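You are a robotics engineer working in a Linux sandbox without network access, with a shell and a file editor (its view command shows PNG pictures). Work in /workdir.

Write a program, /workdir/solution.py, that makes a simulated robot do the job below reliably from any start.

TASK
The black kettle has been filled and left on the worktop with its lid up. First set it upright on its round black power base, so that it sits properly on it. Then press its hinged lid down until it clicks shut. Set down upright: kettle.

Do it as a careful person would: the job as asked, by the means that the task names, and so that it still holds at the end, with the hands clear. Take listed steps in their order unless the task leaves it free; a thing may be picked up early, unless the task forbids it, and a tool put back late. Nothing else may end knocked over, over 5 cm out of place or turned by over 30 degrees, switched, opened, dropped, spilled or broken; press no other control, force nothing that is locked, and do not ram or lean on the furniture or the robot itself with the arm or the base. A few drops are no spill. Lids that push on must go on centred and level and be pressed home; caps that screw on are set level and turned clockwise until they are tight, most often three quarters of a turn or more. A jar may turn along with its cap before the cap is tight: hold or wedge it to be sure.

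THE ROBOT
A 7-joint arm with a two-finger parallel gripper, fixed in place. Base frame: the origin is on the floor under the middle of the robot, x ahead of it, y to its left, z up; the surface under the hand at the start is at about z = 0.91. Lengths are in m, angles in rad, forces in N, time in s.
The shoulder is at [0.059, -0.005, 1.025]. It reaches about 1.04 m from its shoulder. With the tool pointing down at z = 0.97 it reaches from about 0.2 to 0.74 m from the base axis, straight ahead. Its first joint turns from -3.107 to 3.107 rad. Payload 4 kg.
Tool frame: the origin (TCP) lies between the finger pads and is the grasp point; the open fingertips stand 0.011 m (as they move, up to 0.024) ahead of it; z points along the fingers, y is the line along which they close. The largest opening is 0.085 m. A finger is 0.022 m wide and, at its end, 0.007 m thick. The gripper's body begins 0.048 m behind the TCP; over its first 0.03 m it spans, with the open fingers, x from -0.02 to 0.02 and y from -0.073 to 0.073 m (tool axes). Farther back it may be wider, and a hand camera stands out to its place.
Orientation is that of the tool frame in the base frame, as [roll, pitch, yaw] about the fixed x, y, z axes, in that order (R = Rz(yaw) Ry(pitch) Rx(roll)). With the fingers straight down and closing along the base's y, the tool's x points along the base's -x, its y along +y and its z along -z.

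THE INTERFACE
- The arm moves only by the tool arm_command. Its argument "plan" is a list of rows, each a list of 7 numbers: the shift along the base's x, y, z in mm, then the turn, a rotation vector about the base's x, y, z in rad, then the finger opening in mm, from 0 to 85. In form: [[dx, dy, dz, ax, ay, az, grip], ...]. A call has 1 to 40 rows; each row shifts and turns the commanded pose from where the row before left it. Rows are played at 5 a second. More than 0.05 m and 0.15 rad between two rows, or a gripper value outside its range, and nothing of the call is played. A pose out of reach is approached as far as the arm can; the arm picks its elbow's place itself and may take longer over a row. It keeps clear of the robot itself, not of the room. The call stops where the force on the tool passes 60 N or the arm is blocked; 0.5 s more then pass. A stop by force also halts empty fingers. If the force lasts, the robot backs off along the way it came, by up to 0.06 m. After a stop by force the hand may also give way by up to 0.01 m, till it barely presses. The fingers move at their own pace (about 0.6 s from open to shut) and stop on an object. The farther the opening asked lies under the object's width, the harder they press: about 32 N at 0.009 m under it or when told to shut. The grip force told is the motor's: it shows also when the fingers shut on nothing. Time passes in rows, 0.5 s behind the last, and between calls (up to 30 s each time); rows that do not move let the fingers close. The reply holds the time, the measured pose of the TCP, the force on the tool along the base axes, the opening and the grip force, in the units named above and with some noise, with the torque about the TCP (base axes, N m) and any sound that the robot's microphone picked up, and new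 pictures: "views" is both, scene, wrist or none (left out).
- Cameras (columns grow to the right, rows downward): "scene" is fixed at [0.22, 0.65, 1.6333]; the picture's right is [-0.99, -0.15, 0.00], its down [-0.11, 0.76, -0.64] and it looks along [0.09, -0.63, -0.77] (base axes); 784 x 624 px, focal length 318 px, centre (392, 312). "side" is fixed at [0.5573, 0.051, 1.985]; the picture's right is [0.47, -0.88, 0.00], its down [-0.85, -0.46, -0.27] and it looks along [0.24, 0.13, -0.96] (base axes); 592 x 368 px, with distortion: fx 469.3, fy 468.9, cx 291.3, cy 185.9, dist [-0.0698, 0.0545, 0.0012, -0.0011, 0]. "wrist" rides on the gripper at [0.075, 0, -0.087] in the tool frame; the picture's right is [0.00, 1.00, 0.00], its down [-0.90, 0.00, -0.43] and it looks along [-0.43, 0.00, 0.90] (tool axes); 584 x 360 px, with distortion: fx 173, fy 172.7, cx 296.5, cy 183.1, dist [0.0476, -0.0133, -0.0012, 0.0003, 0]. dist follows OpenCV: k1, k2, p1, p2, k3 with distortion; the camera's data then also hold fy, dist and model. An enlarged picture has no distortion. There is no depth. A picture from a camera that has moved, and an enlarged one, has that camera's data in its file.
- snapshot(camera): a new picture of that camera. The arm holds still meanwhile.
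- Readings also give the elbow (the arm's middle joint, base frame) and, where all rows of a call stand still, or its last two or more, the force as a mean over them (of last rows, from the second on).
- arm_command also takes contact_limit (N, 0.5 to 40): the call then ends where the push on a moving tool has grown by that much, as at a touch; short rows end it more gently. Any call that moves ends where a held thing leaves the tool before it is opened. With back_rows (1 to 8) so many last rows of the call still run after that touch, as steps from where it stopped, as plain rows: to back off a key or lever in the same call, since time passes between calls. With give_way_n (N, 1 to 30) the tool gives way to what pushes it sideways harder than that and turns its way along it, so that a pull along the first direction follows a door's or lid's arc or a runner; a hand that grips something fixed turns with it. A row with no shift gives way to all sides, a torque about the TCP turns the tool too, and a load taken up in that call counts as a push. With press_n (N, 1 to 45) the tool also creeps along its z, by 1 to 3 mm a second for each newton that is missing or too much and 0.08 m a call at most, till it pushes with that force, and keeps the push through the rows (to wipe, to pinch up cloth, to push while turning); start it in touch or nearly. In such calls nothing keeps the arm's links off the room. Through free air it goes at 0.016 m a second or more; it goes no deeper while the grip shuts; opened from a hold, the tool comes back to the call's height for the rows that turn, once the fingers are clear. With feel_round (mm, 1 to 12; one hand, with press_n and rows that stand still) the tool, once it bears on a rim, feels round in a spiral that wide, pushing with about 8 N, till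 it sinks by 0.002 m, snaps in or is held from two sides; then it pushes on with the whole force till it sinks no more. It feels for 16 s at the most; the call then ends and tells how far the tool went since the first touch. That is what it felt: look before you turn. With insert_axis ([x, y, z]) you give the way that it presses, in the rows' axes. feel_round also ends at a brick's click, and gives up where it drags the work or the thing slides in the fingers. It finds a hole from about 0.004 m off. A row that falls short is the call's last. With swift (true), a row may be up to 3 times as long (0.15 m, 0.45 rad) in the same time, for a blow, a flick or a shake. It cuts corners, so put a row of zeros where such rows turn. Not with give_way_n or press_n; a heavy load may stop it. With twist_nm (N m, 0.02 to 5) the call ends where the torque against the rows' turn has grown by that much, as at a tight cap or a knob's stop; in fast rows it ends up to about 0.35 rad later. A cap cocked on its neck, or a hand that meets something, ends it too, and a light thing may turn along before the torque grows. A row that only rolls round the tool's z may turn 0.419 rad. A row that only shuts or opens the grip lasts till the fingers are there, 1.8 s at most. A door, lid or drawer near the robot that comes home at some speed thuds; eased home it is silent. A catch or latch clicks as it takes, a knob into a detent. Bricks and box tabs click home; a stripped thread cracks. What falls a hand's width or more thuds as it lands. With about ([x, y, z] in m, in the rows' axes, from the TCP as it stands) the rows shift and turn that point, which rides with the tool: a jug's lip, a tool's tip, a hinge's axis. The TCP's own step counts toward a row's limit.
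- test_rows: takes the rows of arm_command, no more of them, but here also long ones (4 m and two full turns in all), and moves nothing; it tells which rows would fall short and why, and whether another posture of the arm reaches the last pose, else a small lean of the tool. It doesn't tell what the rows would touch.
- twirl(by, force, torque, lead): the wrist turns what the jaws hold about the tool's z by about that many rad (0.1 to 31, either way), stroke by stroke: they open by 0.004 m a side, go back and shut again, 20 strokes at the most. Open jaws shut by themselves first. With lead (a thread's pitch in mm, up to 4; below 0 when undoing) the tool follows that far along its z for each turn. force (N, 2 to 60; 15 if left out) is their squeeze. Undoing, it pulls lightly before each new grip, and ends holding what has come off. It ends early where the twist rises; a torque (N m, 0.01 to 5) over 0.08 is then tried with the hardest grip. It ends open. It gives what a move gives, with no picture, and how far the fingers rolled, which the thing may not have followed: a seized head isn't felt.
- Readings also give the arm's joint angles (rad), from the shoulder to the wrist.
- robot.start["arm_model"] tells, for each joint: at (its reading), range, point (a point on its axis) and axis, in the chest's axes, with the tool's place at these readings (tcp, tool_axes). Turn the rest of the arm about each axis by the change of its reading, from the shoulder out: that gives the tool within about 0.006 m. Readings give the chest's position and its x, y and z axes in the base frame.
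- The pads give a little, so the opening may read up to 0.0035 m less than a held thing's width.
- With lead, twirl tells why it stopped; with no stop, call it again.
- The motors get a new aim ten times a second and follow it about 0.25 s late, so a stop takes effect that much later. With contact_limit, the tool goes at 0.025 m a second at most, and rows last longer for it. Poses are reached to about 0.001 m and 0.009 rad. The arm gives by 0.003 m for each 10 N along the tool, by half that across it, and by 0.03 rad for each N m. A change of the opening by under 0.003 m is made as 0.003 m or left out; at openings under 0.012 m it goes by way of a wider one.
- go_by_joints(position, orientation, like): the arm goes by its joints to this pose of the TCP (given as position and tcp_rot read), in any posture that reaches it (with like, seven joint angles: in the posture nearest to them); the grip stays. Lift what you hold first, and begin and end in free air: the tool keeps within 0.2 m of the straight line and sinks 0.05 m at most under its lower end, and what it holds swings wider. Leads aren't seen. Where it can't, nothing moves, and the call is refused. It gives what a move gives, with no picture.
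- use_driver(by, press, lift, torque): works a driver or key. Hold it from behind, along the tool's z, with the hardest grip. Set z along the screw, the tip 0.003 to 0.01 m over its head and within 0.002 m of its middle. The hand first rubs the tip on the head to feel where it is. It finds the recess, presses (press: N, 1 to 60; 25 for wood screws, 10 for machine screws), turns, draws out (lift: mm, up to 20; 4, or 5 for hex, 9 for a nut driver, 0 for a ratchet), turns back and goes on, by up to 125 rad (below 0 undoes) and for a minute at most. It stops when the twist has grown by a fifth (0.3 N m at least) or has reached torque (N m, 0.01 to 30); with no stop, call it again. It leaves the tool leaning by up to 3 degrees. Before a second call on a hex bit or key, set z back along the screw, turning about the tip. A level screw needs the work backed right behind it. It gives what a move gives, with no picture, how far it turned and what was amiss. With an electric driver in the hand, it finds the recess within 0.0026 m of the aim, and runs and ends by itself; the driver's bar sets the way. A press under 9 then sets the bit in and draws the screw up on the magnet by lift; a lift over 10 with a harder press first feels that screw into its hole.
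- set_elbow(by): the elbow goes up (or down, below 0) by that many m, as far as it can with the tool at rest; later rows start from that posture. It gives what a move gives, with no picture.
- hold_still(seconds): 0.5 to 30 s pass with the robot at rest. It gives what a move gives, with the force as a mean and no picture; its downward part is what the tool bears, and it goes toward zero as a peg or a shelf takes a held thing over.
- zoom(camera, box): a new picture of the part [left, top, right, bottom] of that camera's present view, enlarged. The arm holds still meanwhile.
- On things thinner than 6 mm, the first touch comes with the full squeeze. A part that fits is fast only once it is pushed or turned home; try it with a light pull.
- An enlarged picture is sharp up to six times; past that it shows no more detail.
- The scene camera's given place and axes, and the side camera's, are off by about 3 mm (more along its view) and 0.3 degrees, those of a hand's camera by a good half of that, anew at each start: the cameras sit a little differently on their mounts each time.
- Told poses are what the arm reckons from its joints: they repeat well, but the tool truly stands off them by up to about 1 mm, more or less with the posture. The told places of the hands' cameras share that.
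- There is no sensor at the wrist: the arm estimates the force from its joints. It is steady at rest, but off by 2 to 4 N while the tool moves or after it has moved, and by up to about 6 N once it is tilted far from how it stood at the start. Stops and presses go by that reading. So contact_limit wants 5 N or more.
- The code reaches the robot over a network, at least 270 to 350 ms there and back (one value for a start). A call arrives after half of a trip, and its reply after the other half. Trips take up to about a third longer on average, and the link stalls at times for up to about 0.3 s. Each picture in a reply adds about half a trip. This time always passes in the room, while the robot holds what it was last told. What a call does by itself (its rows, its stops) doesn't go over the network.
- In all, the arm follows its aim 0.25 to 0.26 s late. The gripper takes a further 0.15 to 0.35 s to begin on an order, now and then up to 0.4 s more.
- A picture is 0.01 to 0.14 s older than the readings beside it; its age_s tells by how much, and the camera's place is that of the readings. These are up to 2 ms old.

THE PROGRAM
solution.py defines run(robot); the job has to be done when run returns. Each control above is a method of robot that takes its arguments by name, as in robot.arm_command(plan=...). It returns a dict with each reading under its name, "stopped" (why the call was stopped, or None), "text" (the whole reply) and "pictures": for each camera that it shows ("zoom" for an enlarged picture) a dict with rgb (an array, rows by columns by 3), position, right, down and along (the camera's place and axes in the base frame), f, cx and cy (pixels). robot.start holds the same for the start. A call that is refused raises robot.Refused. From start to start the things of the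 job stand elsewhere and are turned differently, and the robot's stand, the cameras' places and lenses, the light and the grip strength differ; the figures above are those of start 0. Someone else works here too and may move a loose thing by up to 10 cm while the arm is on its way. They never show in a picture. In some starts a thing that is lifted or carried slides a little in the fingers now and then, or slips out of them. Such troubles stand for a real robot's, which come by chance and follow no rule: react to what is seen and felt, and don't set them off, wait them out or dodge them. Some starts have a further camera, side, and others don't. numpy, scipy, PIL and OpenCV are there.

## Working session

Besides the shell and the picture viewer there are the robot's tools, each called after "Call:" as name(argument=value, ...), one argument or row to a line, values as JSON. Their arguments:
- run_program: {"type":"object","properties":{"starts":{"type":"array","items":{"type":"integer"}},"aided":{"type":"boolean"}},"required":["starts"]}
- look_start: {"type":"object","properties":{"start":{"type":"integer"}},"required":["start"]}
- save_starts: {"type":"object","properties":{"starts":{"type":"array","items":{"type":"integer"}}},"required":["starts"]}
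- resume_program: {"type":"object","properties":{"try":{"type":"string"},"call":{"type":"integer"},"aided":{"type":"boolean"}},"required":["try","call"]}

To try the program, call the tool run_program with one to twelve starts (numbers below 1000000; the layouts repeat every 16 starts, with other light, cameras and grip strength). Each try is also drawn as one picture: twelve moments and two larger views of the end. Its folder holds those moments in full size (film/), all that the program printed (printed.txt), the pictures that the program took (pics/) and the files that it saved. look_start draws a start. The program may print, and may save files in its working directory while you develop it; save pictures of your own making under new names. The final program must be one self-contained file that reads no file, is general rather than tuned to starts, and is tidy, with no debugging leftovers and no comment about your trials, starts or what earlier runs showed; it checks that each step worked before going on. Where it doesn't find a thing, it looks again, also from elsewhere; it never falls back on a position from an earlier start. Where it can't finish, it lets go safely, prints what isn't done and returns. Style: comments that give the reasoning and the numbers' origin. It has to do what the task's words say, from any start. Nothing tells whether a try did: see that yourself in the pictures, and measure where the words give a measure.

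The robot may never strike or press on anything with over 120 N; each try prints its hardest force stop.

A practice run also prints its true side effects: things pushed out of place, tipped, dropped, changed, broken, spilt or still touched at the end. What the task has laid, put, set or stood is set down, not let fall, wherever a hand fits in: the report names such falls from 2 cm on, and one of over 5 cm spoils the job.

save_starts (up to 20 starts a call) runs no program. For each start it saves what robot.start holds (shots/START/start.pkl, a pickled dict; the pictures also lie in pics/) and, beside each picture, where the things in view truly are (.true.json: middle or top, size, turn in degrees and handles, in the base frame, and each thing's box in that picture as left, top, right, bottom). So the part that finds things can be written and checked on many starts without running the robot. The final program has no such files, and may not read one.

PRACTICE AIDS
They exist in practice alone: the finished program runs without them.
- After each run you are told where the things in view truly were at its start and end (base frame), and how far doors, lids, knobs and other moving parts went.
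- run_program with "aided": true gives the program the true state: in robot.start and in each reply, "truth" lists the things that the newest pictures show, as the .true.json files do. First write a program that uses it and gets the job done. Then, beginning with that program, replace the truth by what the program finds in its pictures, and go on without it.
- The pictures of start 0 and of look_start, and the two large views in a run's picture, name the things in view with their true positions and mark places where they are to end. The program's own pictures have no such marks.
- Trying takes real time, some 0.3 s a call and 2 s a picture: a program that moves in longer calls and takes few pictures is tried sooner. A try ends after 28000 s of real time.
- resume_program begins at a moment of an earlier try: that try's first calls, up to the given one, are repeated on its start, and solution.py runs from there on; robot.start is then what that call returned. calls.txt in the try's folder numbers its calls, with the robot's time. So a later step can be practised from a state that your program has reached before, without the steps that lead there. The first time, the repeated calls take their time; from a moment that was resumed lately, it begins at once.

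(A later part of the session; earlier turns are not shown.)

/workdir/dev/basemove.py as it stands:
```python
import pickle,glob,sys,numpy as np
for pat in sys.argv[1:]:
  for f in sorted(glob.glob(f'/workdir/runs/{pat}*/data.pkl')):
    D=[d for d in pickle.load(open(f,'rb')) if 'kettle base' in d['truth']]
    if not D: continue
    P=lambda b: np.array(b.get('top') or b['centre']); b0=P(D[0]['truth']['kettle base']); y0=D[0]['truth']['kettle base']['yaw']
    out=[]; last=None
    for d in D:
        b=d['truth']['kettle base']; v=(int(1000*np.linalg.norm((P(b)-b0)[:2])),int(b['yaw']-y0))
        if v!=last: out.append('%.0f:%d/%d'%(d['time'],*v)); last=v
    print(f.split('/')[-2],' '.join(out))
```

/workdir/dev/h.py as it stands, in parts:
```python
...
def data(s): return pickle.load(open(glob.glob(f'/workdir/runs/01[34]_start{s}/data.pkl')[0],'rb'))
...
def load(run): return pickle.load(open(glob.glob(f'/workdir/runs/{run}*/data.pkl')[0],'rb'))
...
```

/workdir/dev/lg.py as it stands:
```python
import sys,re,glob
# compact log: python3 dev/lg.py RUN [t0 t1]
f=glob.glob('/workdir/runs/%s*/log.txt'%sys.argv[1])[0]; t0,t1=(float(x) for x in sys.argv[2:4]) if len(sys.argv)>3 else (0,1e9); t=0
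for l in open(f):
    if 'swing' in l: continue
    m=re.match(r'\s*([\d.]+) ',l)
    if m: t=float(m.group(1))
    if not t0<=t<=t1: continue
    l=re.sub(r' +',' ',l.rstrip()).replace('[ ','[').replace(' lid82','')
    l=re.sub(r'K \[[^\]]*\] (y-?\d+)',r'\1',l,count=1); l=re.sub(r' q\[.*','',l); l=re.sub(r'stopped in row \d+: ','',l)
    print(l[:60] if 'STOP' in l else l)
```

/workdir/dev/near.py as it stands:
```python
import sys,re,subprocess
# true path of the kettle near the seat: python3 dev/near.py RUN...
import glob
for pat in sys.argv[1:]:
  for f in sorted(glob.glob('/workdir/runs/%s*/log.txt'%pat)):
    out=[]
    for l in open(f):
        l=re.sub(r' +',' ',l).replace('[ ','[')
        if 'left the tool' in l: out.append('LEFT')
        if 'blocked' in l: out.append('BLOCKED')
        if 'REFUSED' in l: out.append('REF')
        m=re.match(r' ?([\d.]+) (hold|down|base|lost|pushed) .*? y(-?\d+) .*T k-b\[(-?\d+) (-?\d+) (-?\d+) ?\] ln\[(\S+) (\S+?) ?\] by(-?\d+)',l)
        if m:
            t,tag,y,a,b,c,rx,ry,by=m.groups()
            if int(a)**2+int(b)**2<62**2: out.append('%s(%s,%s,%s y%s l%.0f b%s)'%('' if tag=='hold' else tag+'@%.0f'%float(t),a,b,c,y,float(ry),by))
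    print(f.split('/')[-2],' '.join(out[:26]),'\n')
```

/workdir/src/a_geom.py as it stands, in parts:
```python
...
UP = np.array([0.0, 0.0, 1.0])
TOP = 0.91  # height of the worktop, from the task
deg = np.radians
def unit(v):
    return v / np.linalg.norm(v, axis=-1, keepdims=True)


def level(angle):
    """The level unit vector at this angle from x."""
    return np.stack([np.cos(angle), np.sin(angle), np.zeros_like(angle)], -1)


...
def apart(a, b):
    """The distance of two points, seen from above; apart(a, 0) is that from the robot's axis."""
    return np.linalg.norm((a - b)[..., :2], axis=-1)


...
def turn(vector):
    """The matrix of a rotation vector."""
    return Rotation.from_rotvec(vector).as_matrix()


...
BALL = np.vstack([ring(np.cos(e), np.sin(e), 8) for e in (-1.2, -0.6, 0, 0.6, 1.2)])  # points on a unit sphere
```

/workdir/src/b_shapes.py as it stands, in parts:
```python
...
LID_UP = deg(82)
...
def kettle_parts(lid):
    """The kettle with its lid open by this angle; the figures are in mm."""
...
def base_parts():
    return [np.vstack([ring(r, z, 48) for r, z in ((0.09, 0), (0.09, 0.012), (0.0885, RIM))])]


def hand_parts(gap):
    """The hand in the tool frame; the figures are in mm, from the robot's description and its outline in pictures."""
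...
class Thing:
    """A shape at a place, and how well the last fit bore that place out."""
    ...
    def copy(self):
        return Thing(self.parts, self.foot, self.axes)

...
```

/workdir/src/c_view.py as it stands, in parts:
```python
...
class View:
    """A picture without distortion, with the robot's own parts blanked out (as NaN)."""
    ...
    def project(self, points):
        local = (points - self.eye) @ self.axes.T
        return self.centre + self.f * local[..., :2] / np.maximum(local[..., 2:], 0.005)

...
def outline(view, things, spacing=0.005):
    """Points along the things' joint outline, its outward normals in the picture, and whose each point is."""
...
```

View /workdir/m.png

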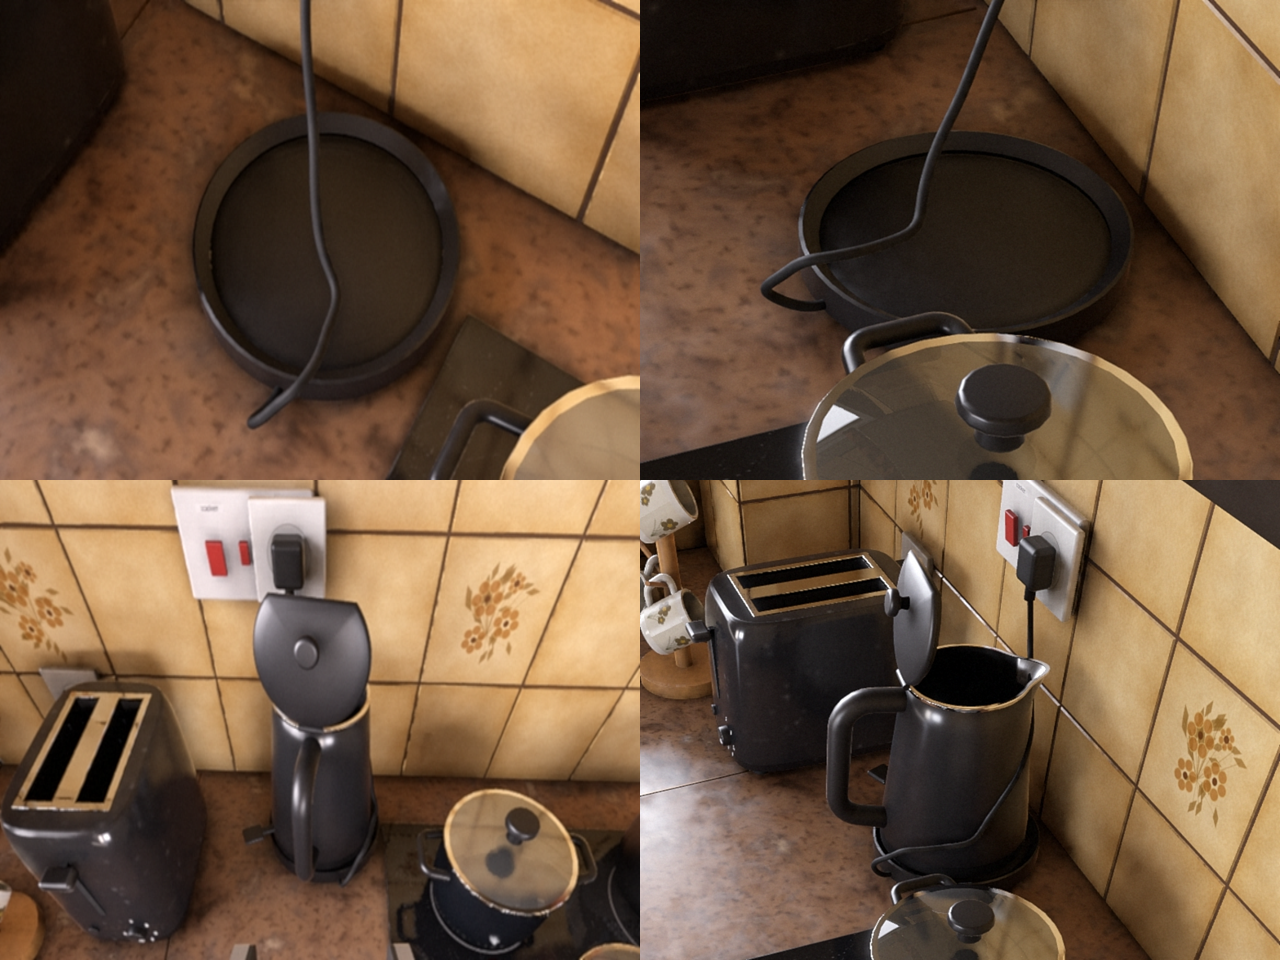

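```bash
cd /workdir; for r in 064_start125 064_start13 064_start221 064_start317 066_start125 066_start317 067_start125 067_start317 070_start333 071_start333; do python3 dev/near.py $r | cut -c1-700 | grep .; python3 dev/basemove.py $r | cut -c1-200; done; ls runs/070_start333 runs/071_start333; cat runs/069_start333/printed.txt | tail -3; tail -3 runs/069_start333/calls.txt | cut -c1-200
```

```text
064_start125 (-23,44,30 y121 l0 b54) (-11,31,30 y120 l-1 b54) (-2,31,31 y120 l-0 b61) (4,27,31 y114 l1 b61) (8,18,26 y109 l1 b61) (9,13,26 y105 l2 b63) (8,0,32 y96 l3 b71) (4,2,30 y97 l1 b71) down@164(5,1,18 y96 l1 b71) base@193(4,3,16 y98 l0 b71) pushed@221(4,3,16 y98 l0 b71) base@255(4,3,16 y98 l0 b71) 
064_start125 13:0/0 96:2/2 134:13/9 148:16/11 156:25/19 183:24/19
064_start13 (-16,47,30 y115 l-0 b52) (-5,37,29 y116 l0 b52) (5,27,30 y116 l0 b53) (7,22,29 y111 l0 b53) (10,17,30 y107 l1 b53) (13,9,31 y100 l2 b53) (19,7,24 y101 l-1 b55) (17,9,24 y100 l-1 b55) (-5,16,26 y100 l-7 b61) (-6,14,26 y100 l-8 b61) down@171(0,7,22 y100 l-5 b62) base@198(0,6,16 y110 l-0 b66) REF REF pushed@220(0,6,16 y111 l-0 b66) base@252(0,6,16 y110 l0 b66) 
064_start13 13:0/0 137:1/1 155:3/3 158:4/3 164:10/9 167:11/9 189:5/14
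064_start221 (-27,53,26 y126 l0 b52) (-17,41,27 y126 l0 b52) (-7,31,28 y126 l0 b52) (4,21,26 y127 l-0 b52) (8,17,28 y120 l1 b52) (11,13,30 y116 l1 b52) (14,10,25 y113 l-1 b53) (16,9,25 y112 l-2 b55) (1,14,27 y111 l-8 b58) down@169(0,10,27 y111 l-9 b58) base@198(0,5,16 y113 l-0 b62) pushed@229(0,5,16 y115 l-0 b62) base@262(0,5,16 y112 l-0 b62) 
064_start221 13:0/0 155:1/1 162:3/3 165:7/6 188:5/10
064_start317 (-34,50,26 y120 l-0 b52) (-19,44,28 y122 l-0 b52) (-9,33,28 y119 l-0 b52) (13,29,27 y124 l0 b53) (15,26,27 y118 l2 b53) (17,21,27 y112 l2 b53) (20,16,26 y106 l2 b53) (21,8,27 y100 l2 b53) (18,5,26 y104 l2 b53) (13,3,26 y106 l2 b53) down@169(13,0,22 y105 l1 b53) base@197(9,2,18 y106 l0 b53) (10,5,21 y105 l1 b53) (9,2,27 y103 l1 b54) (12,3,25 y104 l1 b54) down@248(12,1,20 y104 l1 b54) base@274(10,2,18 y105 l1 b55) pushed@302(10,2,18 y105 l1 b55) base@333(10,2,18 y105 l1 b55) 
064_start317 13:0/0 137:1/1 241:2/2 266:3/3
066_start125 (-31,53,32 y124 l1 b52) (-20,43,31 y123 l0 b52) (-11,32,30 y121 l-0 b53) (7,26,23 y121 l1 b54) (12,22,23 y116 l2 b54) BLOCKED (17,17,23 y113 l2 b54) down@180(20,15,24 y113 l4 b55) base@207(19,18,21 y113 l4 b55) (18,19,22 y113 l3 b55) (14,17,22 y116 l2 b61) (12,13,22 y120 l2 b65) down@260(16,14,21 y120 l4 b65) base@292(16,18,20 y122 l4 b65) REF (15,18,21 y121 l3 b65) (14,18,23 y120 l1 b65) (17,13,22 y125 l3 b68) BLOCKED (16,15,21 y127 l3 b68) (14,13,21 y130 l2 b69) down@355(5,5,18 y130 l-0 b71) base@382(0,6,16 y127 l-0 b71) pushed@411(0,6,16 y126 l-0 b71) base@455(0,6,16 y126 l-0 b71) 
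066_start125 13:0/0 157:1/1 163:3/2 198:3/3 251:12/9 255:17/13 283:18/13 342:20/16 349:23/17 373:23/19
066_start317 (-19,43,27 y123 l-0 b52) (-3,37,23 y127 l-0 b52) (5,25,23 y124 l0 b53) (10,21,23 y119 l1 b53) (18,16,22 y113 l2 b53) (18,5,30 y105 l2 b53) (16,6,27 y108 l1 b55) (7,13,37 y109 l1 b63) down@196(12,14,24 y110 l3 b64) base@220(10,18,20 y108 l3 b65) (9,19,22 y108 l4 b65) (12,21,25 y110 l0 b65) (13,4,32 y112 l2 b71) (16,-1,31 y116 l2 b75) down@275(17,-6,21 y116 l2 b75) base@306(7,-7,16 y111 l0 b75) pushed@335(7,-7,16 y114 l0 b75) base@366(7,-7,16 y112 l0 b75) 
066_start317 13:0/0 158:0/1 165:1/1 185:3/3 191:13/11 211:15/13 267:15/19 270:15/23
067_start125 (-35,45,25 y95 l0 b62) (-34,37,26 y96 l-2 b64) (-13,22,26 y91 l-0 b69) (-7,10,32 y93 l1 b75) (-5,8,32 y93 l1 b75) down@213(-8,4,18 y93 l-1 b75) base@245(-2,5,16 y92 l0 b76) pushed@273(-2,5,16 y92 l0 b76) base@304(-1,5,16 y92 l0 b76) 
067_start125 13:0/0 184:2/2 188:11/10 193:14/12 199:21/17 205:25/23 236:25/24 295:24/24
067_start317 (-24,57,25 y126 l-0 b52) (-18,44,25 y123 l-0 b52) (1,38,27 y127 l0 b52) (8,27,26 y124 l1 b52) (12,23,26 y121 l1 b52) (15,18,26 y116 l2 b52) (16,12,26 y109 l2 b52) (20,7,26 y106 l3 b52) (17,8,27 y108 l3 b53) (14,7,27 y110 l2 b55) down@166(21,5,23 y110 l3 b55) base@193(20,7,20 y112 l4 b55) REF (19,8,22 y113 l3 b55) (18,8,23 y113 l1 b55) (18,11,22 y117 l2 b56) (18,12,21 y121 l3 b56) LEFT down@249(14,6,24 y121 l2 b60) base@274(14,6,24 y115 l2 b60) pushed@304(14,6,24 y117 l2 b60) base@340(11,10,20 y116 l3 b60) REF (8,9,22 y117 l2 b61) (4,8,21 y117 l-1 b61) (5,5,20 y121 l1 b65) 
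067_start317 13:0/0 158:1/1 161:3/3 184:4/3 238:4/4 265:9/8 381:9/9 384:10/9 388:13/13 391:15/14 394:16/17 394:17/17 415:16/17
runs/070_start333:
calls.txt
film
film.png
pics
printed.txt
solution.py

runs/071_start333:
calls.txt
film
film.png
pics
printed.txt
solution.py
Done: the kettle sits on its base, and its lid has clicked shut.
140 261.5 s snapshot
141 262.2 s zoom
142 262.7 s zoom
```

```bash
cd /workdir; python3 dev/lg.py 078_start333 120 265 | cut -c1-230; python3 dev/lg.py 078_start125 120 180 | cut -c1-230
```

```text
120.0 hold y129 ln[-0.5 -0.7] s0.51 B s0.44 k-b[-16 67 27] | eK[4 1 -5] ey2.5 eB[3 0] T k-b[-16 66 32] ln[-0.5 0.2] by52 n67 | F[1 1 -9] g42.9/21
 elbow 0.042 [-0.9 1.1 -1.3 1.2 0.4 0.6 1.3] [-0.9 1.1 -1.3 1.2 0.4 0.6 1.3] dz 0.001 tcp [0. 0.3 -0.5] 123.3
125.5 hold y130 ln[0.2 0. ] s0.47 B s0.44 k-b[-3 55 29] | eK[3 -1 -4] ey1.9 eB[3 0] T k-b[-3 56 33] ln[-0.1 1.1] by52 n59 | F[1 1 -10] g42.9/21
 elbow 0.045 [-0.9 1.2 -1.3 1.2 0.4 0.7 1.4] [-0.9 1.2 -1.3 1.2 0.4 0.7 1.4] dz 0.0 tcp [0.1 0. 0. ] 128.8
131.0 hold y129 ln[-0.5 0.2] s0.50 B s0.41 k-b[6 42 28] | eK[-1 0 -2] ey0.7 eB[3 0] T k-b[9 42 30] ln[-0.2 1.3] by52 n50 | F[1 2 -11] g42.9/21
 elbow 0.048 [-0.9 1.2 -1.4 1.1 0.4 0.7 1.4] [-0.9 1.2 -1.4 1.1 0.4 0.7 1.4] dz -0.0 tcp [0.1 0.1 0.1] 134.5
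136.7 hold y130 ln[0.1 -0. ] s0.49 B s0.40 k-b[18 28 28] | eK[-2 -2 -1] ey-0.6 eB[3 0] T k-b[23 30 29] ln[0.1 1.1] by52 n41 | F[0 3 -10] g42.9/22
 elbow 0.049 [-0.8 1.2 -1.4 1. 0.4 0.8 1.5] [-0.8 1.2 -1.4 1. 0.4 0.8 1.5] dz 0.001 tcp [0. 0.1 -0.2] 140.1
142.5 hold y125 ln[0.7 0.7] s0.50 B s0.39 k-b[6 12 30] | eK[-6 -6 1] ey-2.1 eB[14 10] T k-b[25 28 29] ln[0.2 2.4] by52 n44 | F[-1 2 -10] g42.9/21
 elbow 0.037 [-0.9 1.2 -1.3 1.1 0.4 0.7 1.4] [-0.9 1.2 -1.3 1.1 0.4 0.7 1.4] dz 0.0 tcp [0.1 -0.1 0.1] 145.6
148.1 hold y121 ln[0.3 1.4] s0.49 B s0.33 k-b[3 6 27] | eK[-8 -6 0] ey-2.4 eB[15 12] T k-b[26 24 27] ln[0.1 3.6] by52 n51 | F[1 1 -10] g42.9/22
151.8 hold y116 ln[-0. 2.5] s0.52 B s0.31 k-b[4 7 27] | eK[-7 -5 0] ey-2.2 eB[16 6] T k-b[27 17 27] ln[-0. 4.] by52 n69 | F[1 2 -10] g42.9/22
156.0 hold y112 ln[0.8 3.1] s0.49 B s0.31 k-b[3 1 27] | eK[-5 -4 -1] ey-1.8 eB[19 6] T k-b[28 10 28] ln[0.8 4.6] by52 n68 | F[1 1 -13] g42.2/20
 STOP the force on the tool changed by as much as was asked;
159.5 hold y113 ln[2.3 3.9] s0.49 B s0.57 k-b[-3 -3 21] | eK[-4 -2 -2] ey-1.6 eB[28 8] T k-b[29 7 23] ln[2.4 4.5] by52 n65 | F[-2 0 -8] g41.9/18
 STOP the force on the tool changed by as much as was asked;
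162.8 down y112 ln[3.9 4.1] s0.49 B s0.57 k-b[-2 -5 20] | eK[0 -1 -2] ey-1.1 eB[28 8] T k-b[25 3 23] ln[4.5 3. ] by52 | F[1 0 -5] g40.3/17
180.0 find 0.44 0.48 0.39
180.0 kettle y114 ln[1.5 2.8] s0.44 B s0.57 k-b[3 -2 16] | eK[3 3 -6] ey0.2 eB[28 8] T k-b[27 3 22] ln[3.1 3.4] by52 | F[-1 -3 2] g45.9/0
189.1 base y115 ln[1.6 3.9] s0.47 B s0.43 k-b[29 7 18] | eK[4 3 -4] ey0.6 eB[2 -1] T k-b[27 3 22] ln[3.1 3.4] by52 | F[0 -3 0] g45.9/0
189.1 route [-101.0, 190.0, 130.0] [-13.0, 68.0, 130.0] [20.0, 29.0, 130.0] 1.0 0.0
215.8 ready y113 ln[2.8 3.5] s0.58 B s0.43 k-b[23 3 21] | eK[-3 -1 -1] ey-0.9 eB[2 -1] T k-b[27 3 22] ln[3.1 3.4] by52 | F[-2 -1 4] g45.9/0
227.7 hold y114 ln[-0.1 2.5] s0.34 B s0.27 k-b[22 9 21] | eK[-3 5 -2] ey1.0 eB[2 -1] T k-b[27 3 23] ln[4.2 3. ] by52 n52 | F[-1 1 -9] g42.2/21
 STOP the force on the tool changed by as much as was asked;
232.1 hold y115 ln[1.6 2.5] s0.32 B s0.32 k-b[23 8 21] | eK[1 8 -4] ey3.0 eB[5 1] T k-b[26 1 26] ln[6.8 2.8] by52 n53 | F[-1 -1 4] g41.6/19
236.0 lost y115 ln[0.7 1.8] s0.32 B s0.32 k-b[2 3 14] | eK[-24 6 -18] ey-4.6 eB[5 1] T k-b[30 -1 32] ln[11.6 4.6] by52 | F[0 2 3] g36.3/25
236.0 down y115 ln[0.7 1.8] s0.32 B s0.32 k-b[2 3 14] | eK[-24 6 -18] ey-4.6 eB[5 1] T k-b[30 -1 32] ln[11.6 4.6] by52 | F[0 2 3] g36.3/25
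252.0 find 0.48 0.45 0.37
252.0 kettle y120 ln[3.5 2. ] s0.48 B s0.32 k-b[22 -1 19] | eK[-1 -1 -4] ey-1.5 eB[3 3] T k-b[26 3 23] ln[4.3 2.7] by54 | F[-1 -2 1] g46.5/0
261.4 base y120 ln[3.7 2.5] s0.51 B s0.45 k-b[21 3 22] | eK[-3 -1 -1] ey-1.3 eB[2 -1] T k-b[26 3 23] ln[4.3 2.7] by54 | F[-2 -3 -1] g46.5/0
261.4 route [-101.0, 190.0, 135.0] [-13.0, 68.0, 135.0] [20.0, 29.0, 135.0] 1.0 0.0
121.8 hold y132 ln[0.6 1. ] s0.53 B s0.67 k-b[19 27 28] | eK[-3 -8 -2] ey-1.8 eB[2 -2] T k-b[23 33 30] ln[-0.4 2.5] by52 n43 | F[0 2 -11] g44.5/22
125.6 hold y126 ln[1. 1.6] s0.50 B s0.61 k-b[16 19 30] | eK[-6 -8 -1] ey-2.5 eB[2 -2] T k-b[23 26 31] ln[0. 3.3] by52 n47 | F[-1 1 -12] g44.0/21
129.7 hold y122 ln[-0.3 1.7] s0.55 B s0.63 k-b[17 15 25] | eK[-5 -6 -1] ey-1.6 eB[2 -2] T k-b[23 20 26] ln[-1.2 3.2] by52 n47 | F[-1 2 -12] g44.5/22
134.4 hold y126 ln[0.2 -0.1] s0.39 B s0.67 k-b[29 17 25] | eK[10 4 1] ey4.7 eB[1 -2] T k-b[21 11 24] ln[-1.2 -1.1] by52 n47 | F[-2 2 -12] g44.0/17
 STOP the force on the tool changed by as much as was asked;
137.4 hold y126 ln[1.1 0.6] s0.38 B s0.65 k-b[31 18 24] | eK[10 4 1] ey4.6 eB[2 -2] T k-b[24 12 23] ln[-0.3 -0.6] by54 n45 | F[-1 -1 -8] g44.0/17
141.1 hold y128 ln[-0.1 -0.1] s0.54 B s0.64 k-b[17 10 18] | eK[-2 -1 -5] ey-0.9 eB[1 -3] T k-b[20 9 23] ln[0.2 0.2] by54 n45 | F[-1 2 -9] g43.2/16
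144.9 hold y135 ln[-0.2 -0.1] s0.50 B s0.67 k-b[12 10 18] | eK[-1 -2 -5] ey-0.4 eB[1 -1] T k-b[15 11 23] ln[-0. 0.3] by56 n45 | F[1 0 -7] g43.2/16
148.6 hold y142 ln[-0.4 0.5] s0.58 B s0.68 k-b[5 14 19] | eK[-1 -2 -2] ey0.1 eB[1 -1] T k-b[7 15 22] ln[-0.3 0.5] by63 n40 | F[3 1 -6] g43.2/15
 STOP the force on the tool changed by as much as was asked;
151.7 down y142 ln[0.8 1.2] s0.58 B s0.68 k-b[6 14 19] | eK[-1 -2 -3] ey-0.3 eB[0 -1] T k-b[7 15 23] ln[1.1 1.1] by63 | F[1 0 -2] g43.2/16
168.7 find 0.54 0.81 0.3
168.7 kettle y142 ln[-0.6 2.9] s0.54 B s0.68 k-b[9 19 21] | eK[1 2 1] ey0.6 eB[0 0] T k-b[9 18 20] ln[-0.6 2.9] by64 | F[-1 1 0] g46.5/0
177.9 base y142 ln[-0.6 3.1] s0.49 B s0.61 k-b[11 19 17] | eK[4 0 -3] ey0.5 eB[2 -1] T k-b[9 18 20] ln[-0.6 2.9] by64 | F[0 1 2] g46.5/0
177.9 route [-99.0, 191.0, 120.0] [-12.0, 68.0, 120.0] [20.0, 29.0, 120.0] 1.0 0.0
```

```bash
cd /workdir; cat src/c_view.py; cat > dev/ebs.py <<'EOF'
import re,glob,sys
for pat in sys.argv[1:]:
  for f in sorted(glob.glob('/workdir/runs/%s*/log.txt'%pat)):
    es=[]
    for l in open(f):
        l=re.sub(r' +',' ',l).replace('[ ','[')
        m=re.match(r' ?([\d.]+) hold .*? B s(\S+) .*eB\[(-?\d+) (-?\d+) ?\]',l)
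        if m: es.append((int(m[3])**2+int(m[4])**2,m[1],m[2],m[3],m[4]))
    if es:
        w=max(es); n=sum(e[0]>64 for e in es)
        if n: print(f.split('/')[-2],'n>8mm',n,'of',len(es),'worst t%s s%s (%s,%s)'%w[1:])
EOF
python3 dev/ebs.py 06 07
```

```text
# ----------------------------------------------------------------------------------------------------------------------
# Fitting outlines to pictures
# ----------------------------------------------------------------------------------------------------------------------

# How far the fit may move a thing: standard deviations of the shifts along, and the turns about, x, y and z.
STANDING = (0.05, 0.05, 1e-4, 1e-4, 1e-4, 0.5)  # the kettle on the worktop
RAISED = (0.02, 0.02, 0.003, 0.04, 0.04, 0.2)  # the kettle on the base, where it may lean
HELD = (0.002, 0.002, 0.008, 0.05, 0.05, 0.15)  # in the fingers it can slide down the bar, lean, and swing about it
LYING = (0.05, 0.05, 1e-4, 1e-4, 1e-4, 1e-4)  # the round base
NUDGED = (0.008, 0.008, *LYING[2:])  # the base, whose place was known a moment ago

# How far from the outline each round of the fit looks for an edge. The narrow search keeps the kettle's foot from
# being drawn to the base's rim, which is 12 mm farther out.
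WIDE = (0.012, 0.012, 0.008, 0.006, 0.004, 0.003, 0.003)
NARROW = (0.008, 0.006, 0.005, 0.004, 0.003, 0.003)

# Shadows and dark things behind it hide part of an outline, so a right fit has a support of 0.4 to 0.7 only;
# stray edges give a wrong one up to about 0.2.
FOUND, CHANCE = 0.3, 0.2


class View:
    """A picture without distortion, with the robot's own parts blanked out (as NaN)."""

    def __init__(self, picture, mount_error=0.0, robot_parts=()):
        self.eye = np.array(picture['position'], float)
        self.axes = np.array([picture['right'], picture['down'], picture['along']], float)
        self.f = picture['f']
        self.centre = np.array([picture['cx'], picture['cy']], float) - 0.5  # pixels' middles at whole numbers
        self.mount_error = mount_error  # by how much the line of sight may be off
        self.rgb = np.ascontiguousarray(picture['rgb'])
        hidden = np.zeros(self.rgb.shape[:2], np.uint8)
        if 'dist' in picture:
            (cx, cy), f = self.centre, self.f
            lens, ideal = (np.array([[f, 0, cx], [0, fy, cy], [0, 0, 1]]) for fy in (picture.get('fy', f), f))
            self.rgb = cv2.undistort(self.rgb, lens, np.array(picture['dist'], float), None, ideal)
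            hidden[ndimage.binary_opening(self.rgb.max(2) == 0, np.ones((3, 3)))] = 1  # the empty margin that leaves
        for part in robot_parts:
            if self.depth(part).max() > 0.01:
                self.paint(hidden, part)
        # In logarithms, a step is the same under any light and colour cast; the 10 damps the grain in the dark.
        self.shades = np.log(cv2.GaussianBlur(self.rgb.astype(np.float32), (0, 0), 0.9) + 10)
        self.shades[cv2.dilate(hidden, np.ones((5, 5), np.uint8)) > 0] = np.nan
        # Kettle and base are dark and neutral, worktop and tiles lighter and warm: 0.7 brightness + 1.3 red over blue.
        self.tone = self.shades @ np.float32([2.0, 0.0, -1.3])

    def depth(self, points):
        return (points - self.eye) @ self.axes[2]

    def project(self, points):
        local = (points - self.eye) @ self.axes.T
        return self.centre + self.f * local[..., :2] / np.maximum(local[..., 2:], 0.005)

    def paint(self, mask, part):
        cv2.fillConvexPoly(mask, cv2.convexHull(self.project(part).astype(np.int32)), 1)

    def hides(self, thing, points):
        """Whether the thing, with 8 mm added for the error of its place and for blur, covers each of the points."""
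        mask = np.zeros(self.tone.shape, np.uint8)
        for part in thing.placed():
            self.paint(mask, (part[:, None] + 0.008 * BALL).reshape(-1, 3))
        return self.sample(self.project(points), np.float32(mask)) > 0

    def sample(self, pixels, image=None):
        image = self.tone if image is None else image
        values = ndimage.map_coordinates(image, pixels.reshape(-1, 2).T[::-1], order=1, cval=np.nan)
        return values.reshape(pixels.shape[:-1])


def outline(view, things, spacing=0.005):
    """Points along the things' joint outline, its outward normals in the picture, and whose each point is."""
    hulls, found = [], []
    for index, thing in enumerate(things):
        for part in thing.placed():
            part = part[view.depth(part) > 0.01]
            if len(part) < 4:
                continue
            pixels = view.project(part)
            a = cv2.convexHull(pixels.astype(np.float32), returnPoints=False)[:, 0]
            b = np.roll(a, -1)
            normal = unit((pixels[b] - pixels[a]) @ [[0, -1], [1, 0]] + 1e-9)
            hulls.append((normal, (normal * pixels[a]).sum(1)))
            length = np.linalg.norm(pixels[b] - pixels[a], axis=1) * view.depth(part[a]) / view.f
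            ends = np.r_[0, np.cumsum(length)]
            at = np.arange(spacing / 2, ends[-1], spacing)
            edge = np.searchsorted(ends, at) - 1
            share = ((at - ends[edge]) / length[edge])[:, None]
            found.append(np.column_stack([part[a[edge]] * (1 - share) + part[b[edge]] * share,
                                          normal[edge], np.full(len(edge), index)]))
    if not found:
        return np.zeros((0, 3)), np.zeros((0, 2)), np.zeros(0, int)
    found = np.vstack(found)
    points, normals = found[:, :3], found[:, 3:5]
    # Black on black shows no edge: a point counts only if 2 mm beyond it lies neither another part nor the robot.
    outside = view.project(points) + normals * (0.002 * view.f / view.depth(points))[:, None]
    keep = np.isfinite(view.sample(outside))
    for normal, offset in hulls:
        keep &= (outside @ normal.T - offset).max(1) > 0
    return points[keep], normals[keep], found[keep, 5].astype(int)


def find_edges(view, points, normals, reach):
    """How far along its normal the picture's edge lies from each point, and how clear that edge is (0 to 1)."""
    scale = view.f / view.depth(points)
    steps = np.linspace(-reach, reach, 25)
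    half = np.maximum(1.0, scale * max(0.0008, reach / 10))[:, None, None] * normals[:, None]
    along = (0.0015 * scale)[:, None, None] * (normals @ [[0, 1], [-1, 0]])[:, None]
    line = view.project(points)[:, None] + (scale[:, None] * steps)[..., None] * normals[:, None]
    rise = sum(view.sample(line + half + k * along) - view.sample(line - half + k * along) for k in (-1, 0, 1)) / 3
    rise = np.nan_to_num(np.maximum(rise, -0.4 * rise))  # a fall counts less: it needs a gleam or a darker background
    peak = (rise[:, 1:-1] >= rise[:, :-2]) & (rise[:, 1:-1] > rise[:, 2:])
    best = 1 + (peak * rise[:, 1:-1] * np.exp(-(steps[1:-1] / reach) ** 2)).argmax(1)  # near peaks are preferred
    before, at, after = (rise[np.arange(len(best)), best + k] for k in (-1, 0, 1))
    vertex = np.clip(0.5 * (after - before) / (2 * at - before - after + 1e-6), -0.5, 0.5)  # of the parabola
    clarity = np.clip((at - 0.04) / 0.2, 0, 1)  # a step of 4 % is mere grain, one of a quarter a sure edge
    return steps[best] + (steps[1] - steps[0]) * vertex, peak.any(1) * clarity


def edge_equations(view, things, others, reach):
    """For each outline point: how six moves of each thing and two of the camera shift it; then the shift it needs,
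    its edge's clarity, whose point it is and its height."""
    points, normals, owner = outline(view, [*things, *others])
    points, normals, owner = (a[owner < len(things)] for a in (points, normals, owner))
    slope = ((view.project(points) - view.centre) * normals).sum(1) / view.f
    outward = np.column_stack([normals, -slope]) @ view.axes
    levers = [np.cross(points - thing.foot - thing.axes @ thing.pivot, outward) for thing in things]
    by_things = np.hstack([(owner == i)[:, None] * np.hstack([outward, lever]) for i, lever in enumerate(levers)])
    by_camera = normals * view.depth(points)[:, None]
    return by_things, by_camera, *find_edges(view, points, normals, reach), owner, points[:, 2]


def fit(things, slack, views, others=(), reaches=WIDE):
    """Moves the things until their outlines lie on edges in all views, and sets their support. The others only hide
    them. Each camera's line of sight may give way by its mount's error; how far it did is returned."""
    if not views:
        return np.zeros((1, 2))
    n = 6 * len(things)
    sigma = np.r_[np.ravel(slack), np.repeat([view.mount_error for view in views], 2)]
    moved = np.zeros(len(sigma))
    for reach in reaches:
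        equations = []
        for view, skew in zip(views, moved[n:].reshape(-1, 2)):
            centre, view.centre = view.centre, view.centre + view.f * skew
            equations.append(edge_equations(view, things, others, reach))
            view.centre = centre
        by_things, by_camera, *rest = zip(*equations)
        rows = np.hstack([np.vstack(by_things), block_diag(*by_camera)])
        errors, clarity, owners, heights = map(np.concatenate, rest)
        # Least squares, reweighted so that stray edges drop out. Neighbouring points err alike, so each is trusted
        # to 3 mm only.
        step = np.zeros(len(sigma))
        for width in (reach, reach / 2, reach / 3, reach / 3):
            weighted = rows.T * clarity / (1 + ((errors - rows @ step) / width) ** 2) ** 2 / 0.003 ** 2
            step = np.linalg.solve(weighted @ rows + np.diag(sigma ** -2.0), weighted @ errors - moved / sigma ** 2)
        moved += step
        for thing, (shift, spin) in zip(things, step[:n].reshape(-1, 2, 3)):
            pivot = thing.foot + thing.axes @ thing.pivot + shift
            thing.axes = turn(spin) @ thing.axes
            thing.foot = pivot - thing.axes @ thing.pivot
    agree = clarity * np.exp(-((errors - rows @ step) / 0.0015) ** 2)  # 1.5 mm: how true the shapes are
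    for i, thing in enumerate(things):
        own = owners == i
        top = own & (heights > thing.foot[2] + 0.235)  # 1 cm above the knob of a shut lid
        thing.seen = own.sum()
        thing.support = agree[own].sum() / (own.sum() + 10)  # the added counts keep a few points from proving much
        thing.top_support = agree[top].sum() / (top.sum() + 3)
    return moved[n:].reshape(-1, 2)


def best_fit(guesses, slack, views, others=(), **how):
    for guess in guesses:
        fit([guess], [slack], views, others, **how)
    return max(guesses, key=lambda guess: guess.support)
060_start317 n>8mm 5 of 41 worst t102.3 s0.23 (-9,15)
061_start317 n>8mm 1 of 21 worst t131.6 s0.19 (2,22)
063_start317 n>8mm 10 of 52 worst t144.6 s0.53 (29,12)
064_start13 n>8mm 1 of 23 worst t166.6 s0.67 (0,9)
064_start317 n>8mm 1 of 25 worst t137.2 s0.33 (7,8)
066_start317 n>8mm 2 of 25 worst t270.1 s0.40 (9,-9)
067_start125 n>8mm 2 of 33 worst t187.9 s0.56 (-8,10)
073_start317 n>8mm 2 of 23 worst t138.1 s0.36 (8,6)
073_start333 n>8mm 2 of 125 worst t935.0 s0.18 (12,-21)
074_start125 n>8mm 1 of 21 worst t156.0 s0.62 (-1,8)
074_start333 n>8mm 13 of 80 worst t219.8 s0.60 (31,4)
075_start317 n>8mm 1 of 22 worst t126.5 s0.35 (6,7)
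075_start333 n>8mm 4 of 52 worst t456.1 s0.54 (28,7)
076_start317 n>8mm 3 of 39 worst t136.1 s0.56 (28,12)
077_start125 n>8mm 10 of 52 worst t589.5 s0.38 (-4,-9)
077_start221 n>8mm 2 of 53 worst t174.7 s0.57 (2,16)
077_start333 n>8mm 10 of 69 worst t249.5 s0.59 (33,-1)
078_start317 n>8mm 1 of 23 worst t155.5 s0.32 (8,7)
078_start333 n>8mm 8 of 102 worst t159.5 s0.57 (28,8)
```

```bash
cd /workdir; ls dev; cat > dev/ovb.py <<'EOF'
# overlay of true base/kettle on scene zooms: python3 dev/ovb.py RUN t0 t1
import sys,pickle,numpy as np,cv2
exec(''.join(open('/workdir/src/'+f).read() for f in ('a_geom.py','b_shapes.py','c_view.py','d_find.py')))
def tk(T):
    k=T['kettle']; l=T['kettle lid']; c=np.array(k['centre'])
    R=Rotation.align_vectors([np.array(k['handles'][0])-c,np.array(l['pivot'])-c,np.array(l['axis'])*0.1],[[0.094,0,0.015],[0.030,0,0.101],[0,0.1,0]])[0].as_matrix()
    return Thing(kettle_parts(LID_UP),c-R@[0.0315,0,0.098],R)
def tb(T):
    b=T['kettle base']; return Thing(base_parts(),np.r_[(b.get('top') or b['centre'])[:2],TOP],np.eye(3))
if __name__=='__main__':
    D=pickle.load(open('/workdir/runs/%s/data.pkl'%sys.argv[1],'rb'))
    t0,t1=map(float,sys.argv[2:4]); ims=[]
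    for d in D:
        if t0<=d['time']<=t1 and d['cam']=='scene':
            v=View(d['pic']); v.centre+=v.f*d.get('skew',0); K,B=tk(d['truth']),tb(d['truth'])
            im=(255*(v.rgb/255.)**0.6).astype(np.uint8).copy()
            p,n,o=outline(v,[B,K])
            for q,oo in zip(v.project(p),o): cv2.circle(im,tuple(np.round(q).astype(int)),1,(0,255,0) if oo==0 else (255,0,0),-1)
            c=v.project(B.foot+0.02*UP).astype(int); im=im[max(0,c[1]-150):c[1]+110,max(0,c[0]-190):c[0]+190]
            ims.append(cv2.resize(im,(570,390)))
    while len(ims)%2: ims.append(ims[-1]*0)
    cv2.imwrite('/workdir/m.png',np.vstack([np.hstack(ims[i:i+2]) for i in range(0,len(ims),2)])[...,::-1])
EOF
python3 dev/ovb.py 078_start333 135 157
```

```text
b1.py
b2.py
b3.py
basemove.py
brief.py
build.sh
clr.py
cm.py
cm2.py
cm3.py
cm4.py
cordtop.py
e1.py
e2.py
e3.py
e4.py
e5.py
e6.py
e7.py
e8.py
ebs.py
elb.py
final.sh
grips.py
h.py
hook.py
kin.py
lg.py
lib.py
lid.py
mos.py
ms.py
near.py
off.py
p1.py
q1.py
r1.py
regress.py
replan.py
rimfit.py
rimfit2.py
room.py
rp.py
s1.py
s2.py
s3.py
s4.py
s5.py
s6.py
s7.py
sag.py
shape0.py
shifted.py
show.sh
sim.py
sub.py
sweep.sh
t1.py
t10.py
t11.py
t12.py
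t2.py
t3.py
t4.py
t5.py
t6.py
t7.py
t8.py
t9.py
tri.py
tri2.py
u1.py
u2.py
u3.py
u4.py
u5.py
u6.py
v13.py
vg.py
w1.py
w2.py
w3.py
w4.py
w5.py
x1.py
x2.py
x3.py
x4.py
x_cord.py
x_cord2.py
x_moved.py
x_nolid.py
x_peek.py
x_pinch.py
x_press.py
x_trouble.py
x_twist.py
x_wrist.py
y1.py
y2.py
y3.py
y4.py
```

View /workdir/m.png

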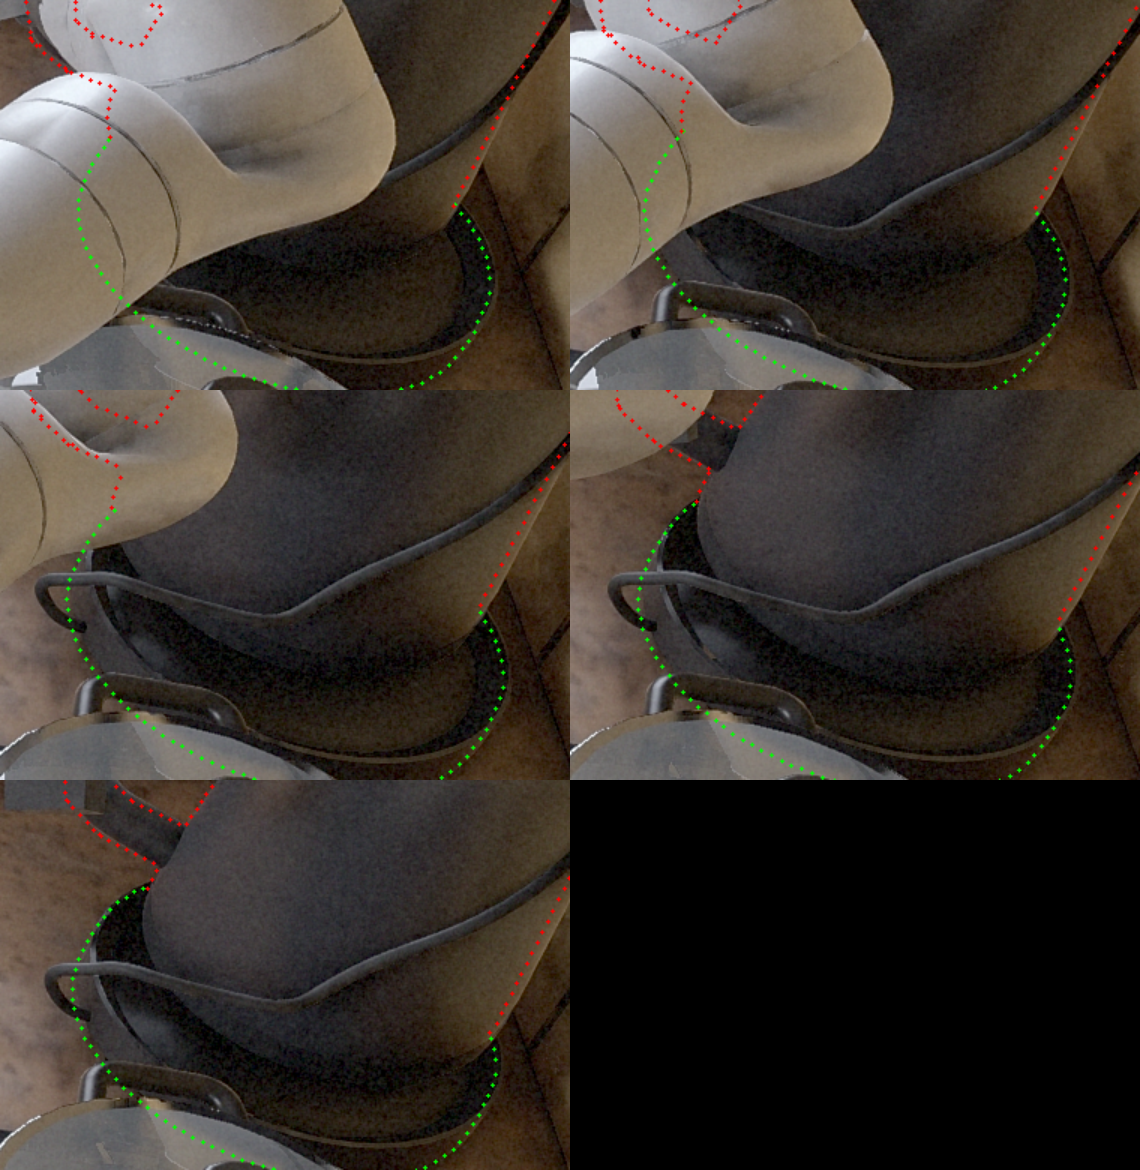

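```bash
cd /workdir; nproc; free -g | head -2; cat > dev/trk.py <<'EOF'
# offline replay of base tracking
import sys,pickle,re,glob,numpy as np,cv2
exec(open('/workdir/dev/ovb.py').read().split("if __name__")[0])
SH=np.array([0.059,-0.005,1.025]); HAND=0.313
def mkview(d,err=0.002,skew=None):
    parts=[p@d['R'].T+d['p'] for p in hand_parts(d['gap'])]
    j=[d['p']-HAND*d['R'][:,2],np.array(d['elbow']),SH]
    parts+=[np.vstack([a+0.065*BALL,b+0.065*BALL]) for a,b in zip(j,j[1:])]
    v=View(d['pic'],err,parts); v.centre+=v.f*(d.get('skew',0) if skew is None else skew); return v
def seqs(run):
    D=pickle.load(open(run+'/data.pkl','rb')); L={}
    for l in open(run+'/log.txt'):
        l=re.sub(r' +',' ',l).replace('[ ','[').replace(' ]',']')
        m=re.match(r' ?([\d.]+) (hold|base) K \[(\S+) (\S+) (\S+)\] y(\S+) ln\[(\S+) (\S+)\].* eB\[(\S+) (\S+)\]',l)
        if m: L[(m[2],m[1])]=[float(x) for x in m.groups()[2:]]
    out=[]
    for d in D:
        key=(d.get('tag'),'%.1f'%d['time'])
        if d['cam']!='scene' or key not in L: continue
        x,y,z,yaw,a,b,ex,ey=L[key]; yaw=deg(yaw)
        R=turn(deg(a)*level(yaw+np.pi/2)-deg(b)*level(yaw))@turn(yaw*UP)
        K=Thing(kettle_parts(LID_UP),np.array([x,y,z])/1000,R); B=tb(d['truth'])
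        item=dict(d=d,K=K,B=B.foot,e=np.array([ex,ey,0])/1000,t=d['time'])
        if key[0]=='base': out.append([item])
        elif out: out[-1].append(item)
    return [s for s in out if len(s)>2]
EOF
python3 - <<'EOF'
import pickle
s=pickle.load(open('/workdir/shots/0/start.pkl','rb')) if __import__('os').path.exists('/workdir/shots/0/start.pkl') else None
import numpy as np
m=s['arm_model']; print(np.linalg.norm(np.array(m['point'][5])-m['tcp']))
exec(open('/workdir/dev/trk.py').read())
rows=[]
for run in sorted(glob.glob('/workdir/runs/0[5-7]*')):
    n=int(run.split('start')[1])
    if n%16 not in (2,13,14) or not glob.glob(run+'/data.pkl'): continue
    try: S=seqs(run)
    except Exception as e: continue
    for s in S:
        for a,b in zip(s,s[1:]):
            mv=(b['B']-a['B'])[:2]*1000
            if np.linalg.norm(mv)>3.5:
                u=unit((b['K'].foot-a['B'])[:2]); rows.append((run[-12:],round(b['t']),mv.round().astype(int).tolist(),round(mv@u),round(1000*apart(b['K'].foot,a['B']))))
print(len(rows))
for r in rows:
    if r[3]>2: print(r)
print(np.percentile([np.linalg.norm(r[2]) for r in rows],[50,75,90,100]))
EOF
```

```text
2
               total        used        free      shared  buff/cache   available
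Mem:               3           0           3           0           0           3
0.30950003231017603
74
('057_start125', 201, [0, -11], 10, 4)
('061_start306', 126, [0, -8], 4, 11)
('062_start125', 217, [2, -8], 5, 5)
('063_start125', 149, [2, -5], 3, 6)
('064_start125', 156, [2, -9], 8, 17)
('073_start333', 935, [-8, 20], 16, 85)
('074_start125', 156, [2, -9], 9, 4)
('074_start333', 761, [1, 5], 5, 64)
('076_start333', 153, [4, -10], 4, 6)
('077_start125', 229, [6, -12], 8, 20)
('077_start221', 171, [-1, -16], 7, 8)
('077_start306', 130, [0, -10], 10, 7)
('077_start306', 133, [0, -4], 4, 6)
('077_start333', 253, [5, -8], 5, 37)
('078_start333', 771, [1, 5], 5, 61)
[ 8.24621125 10.68782384 14.77143865 21.54065923]
```

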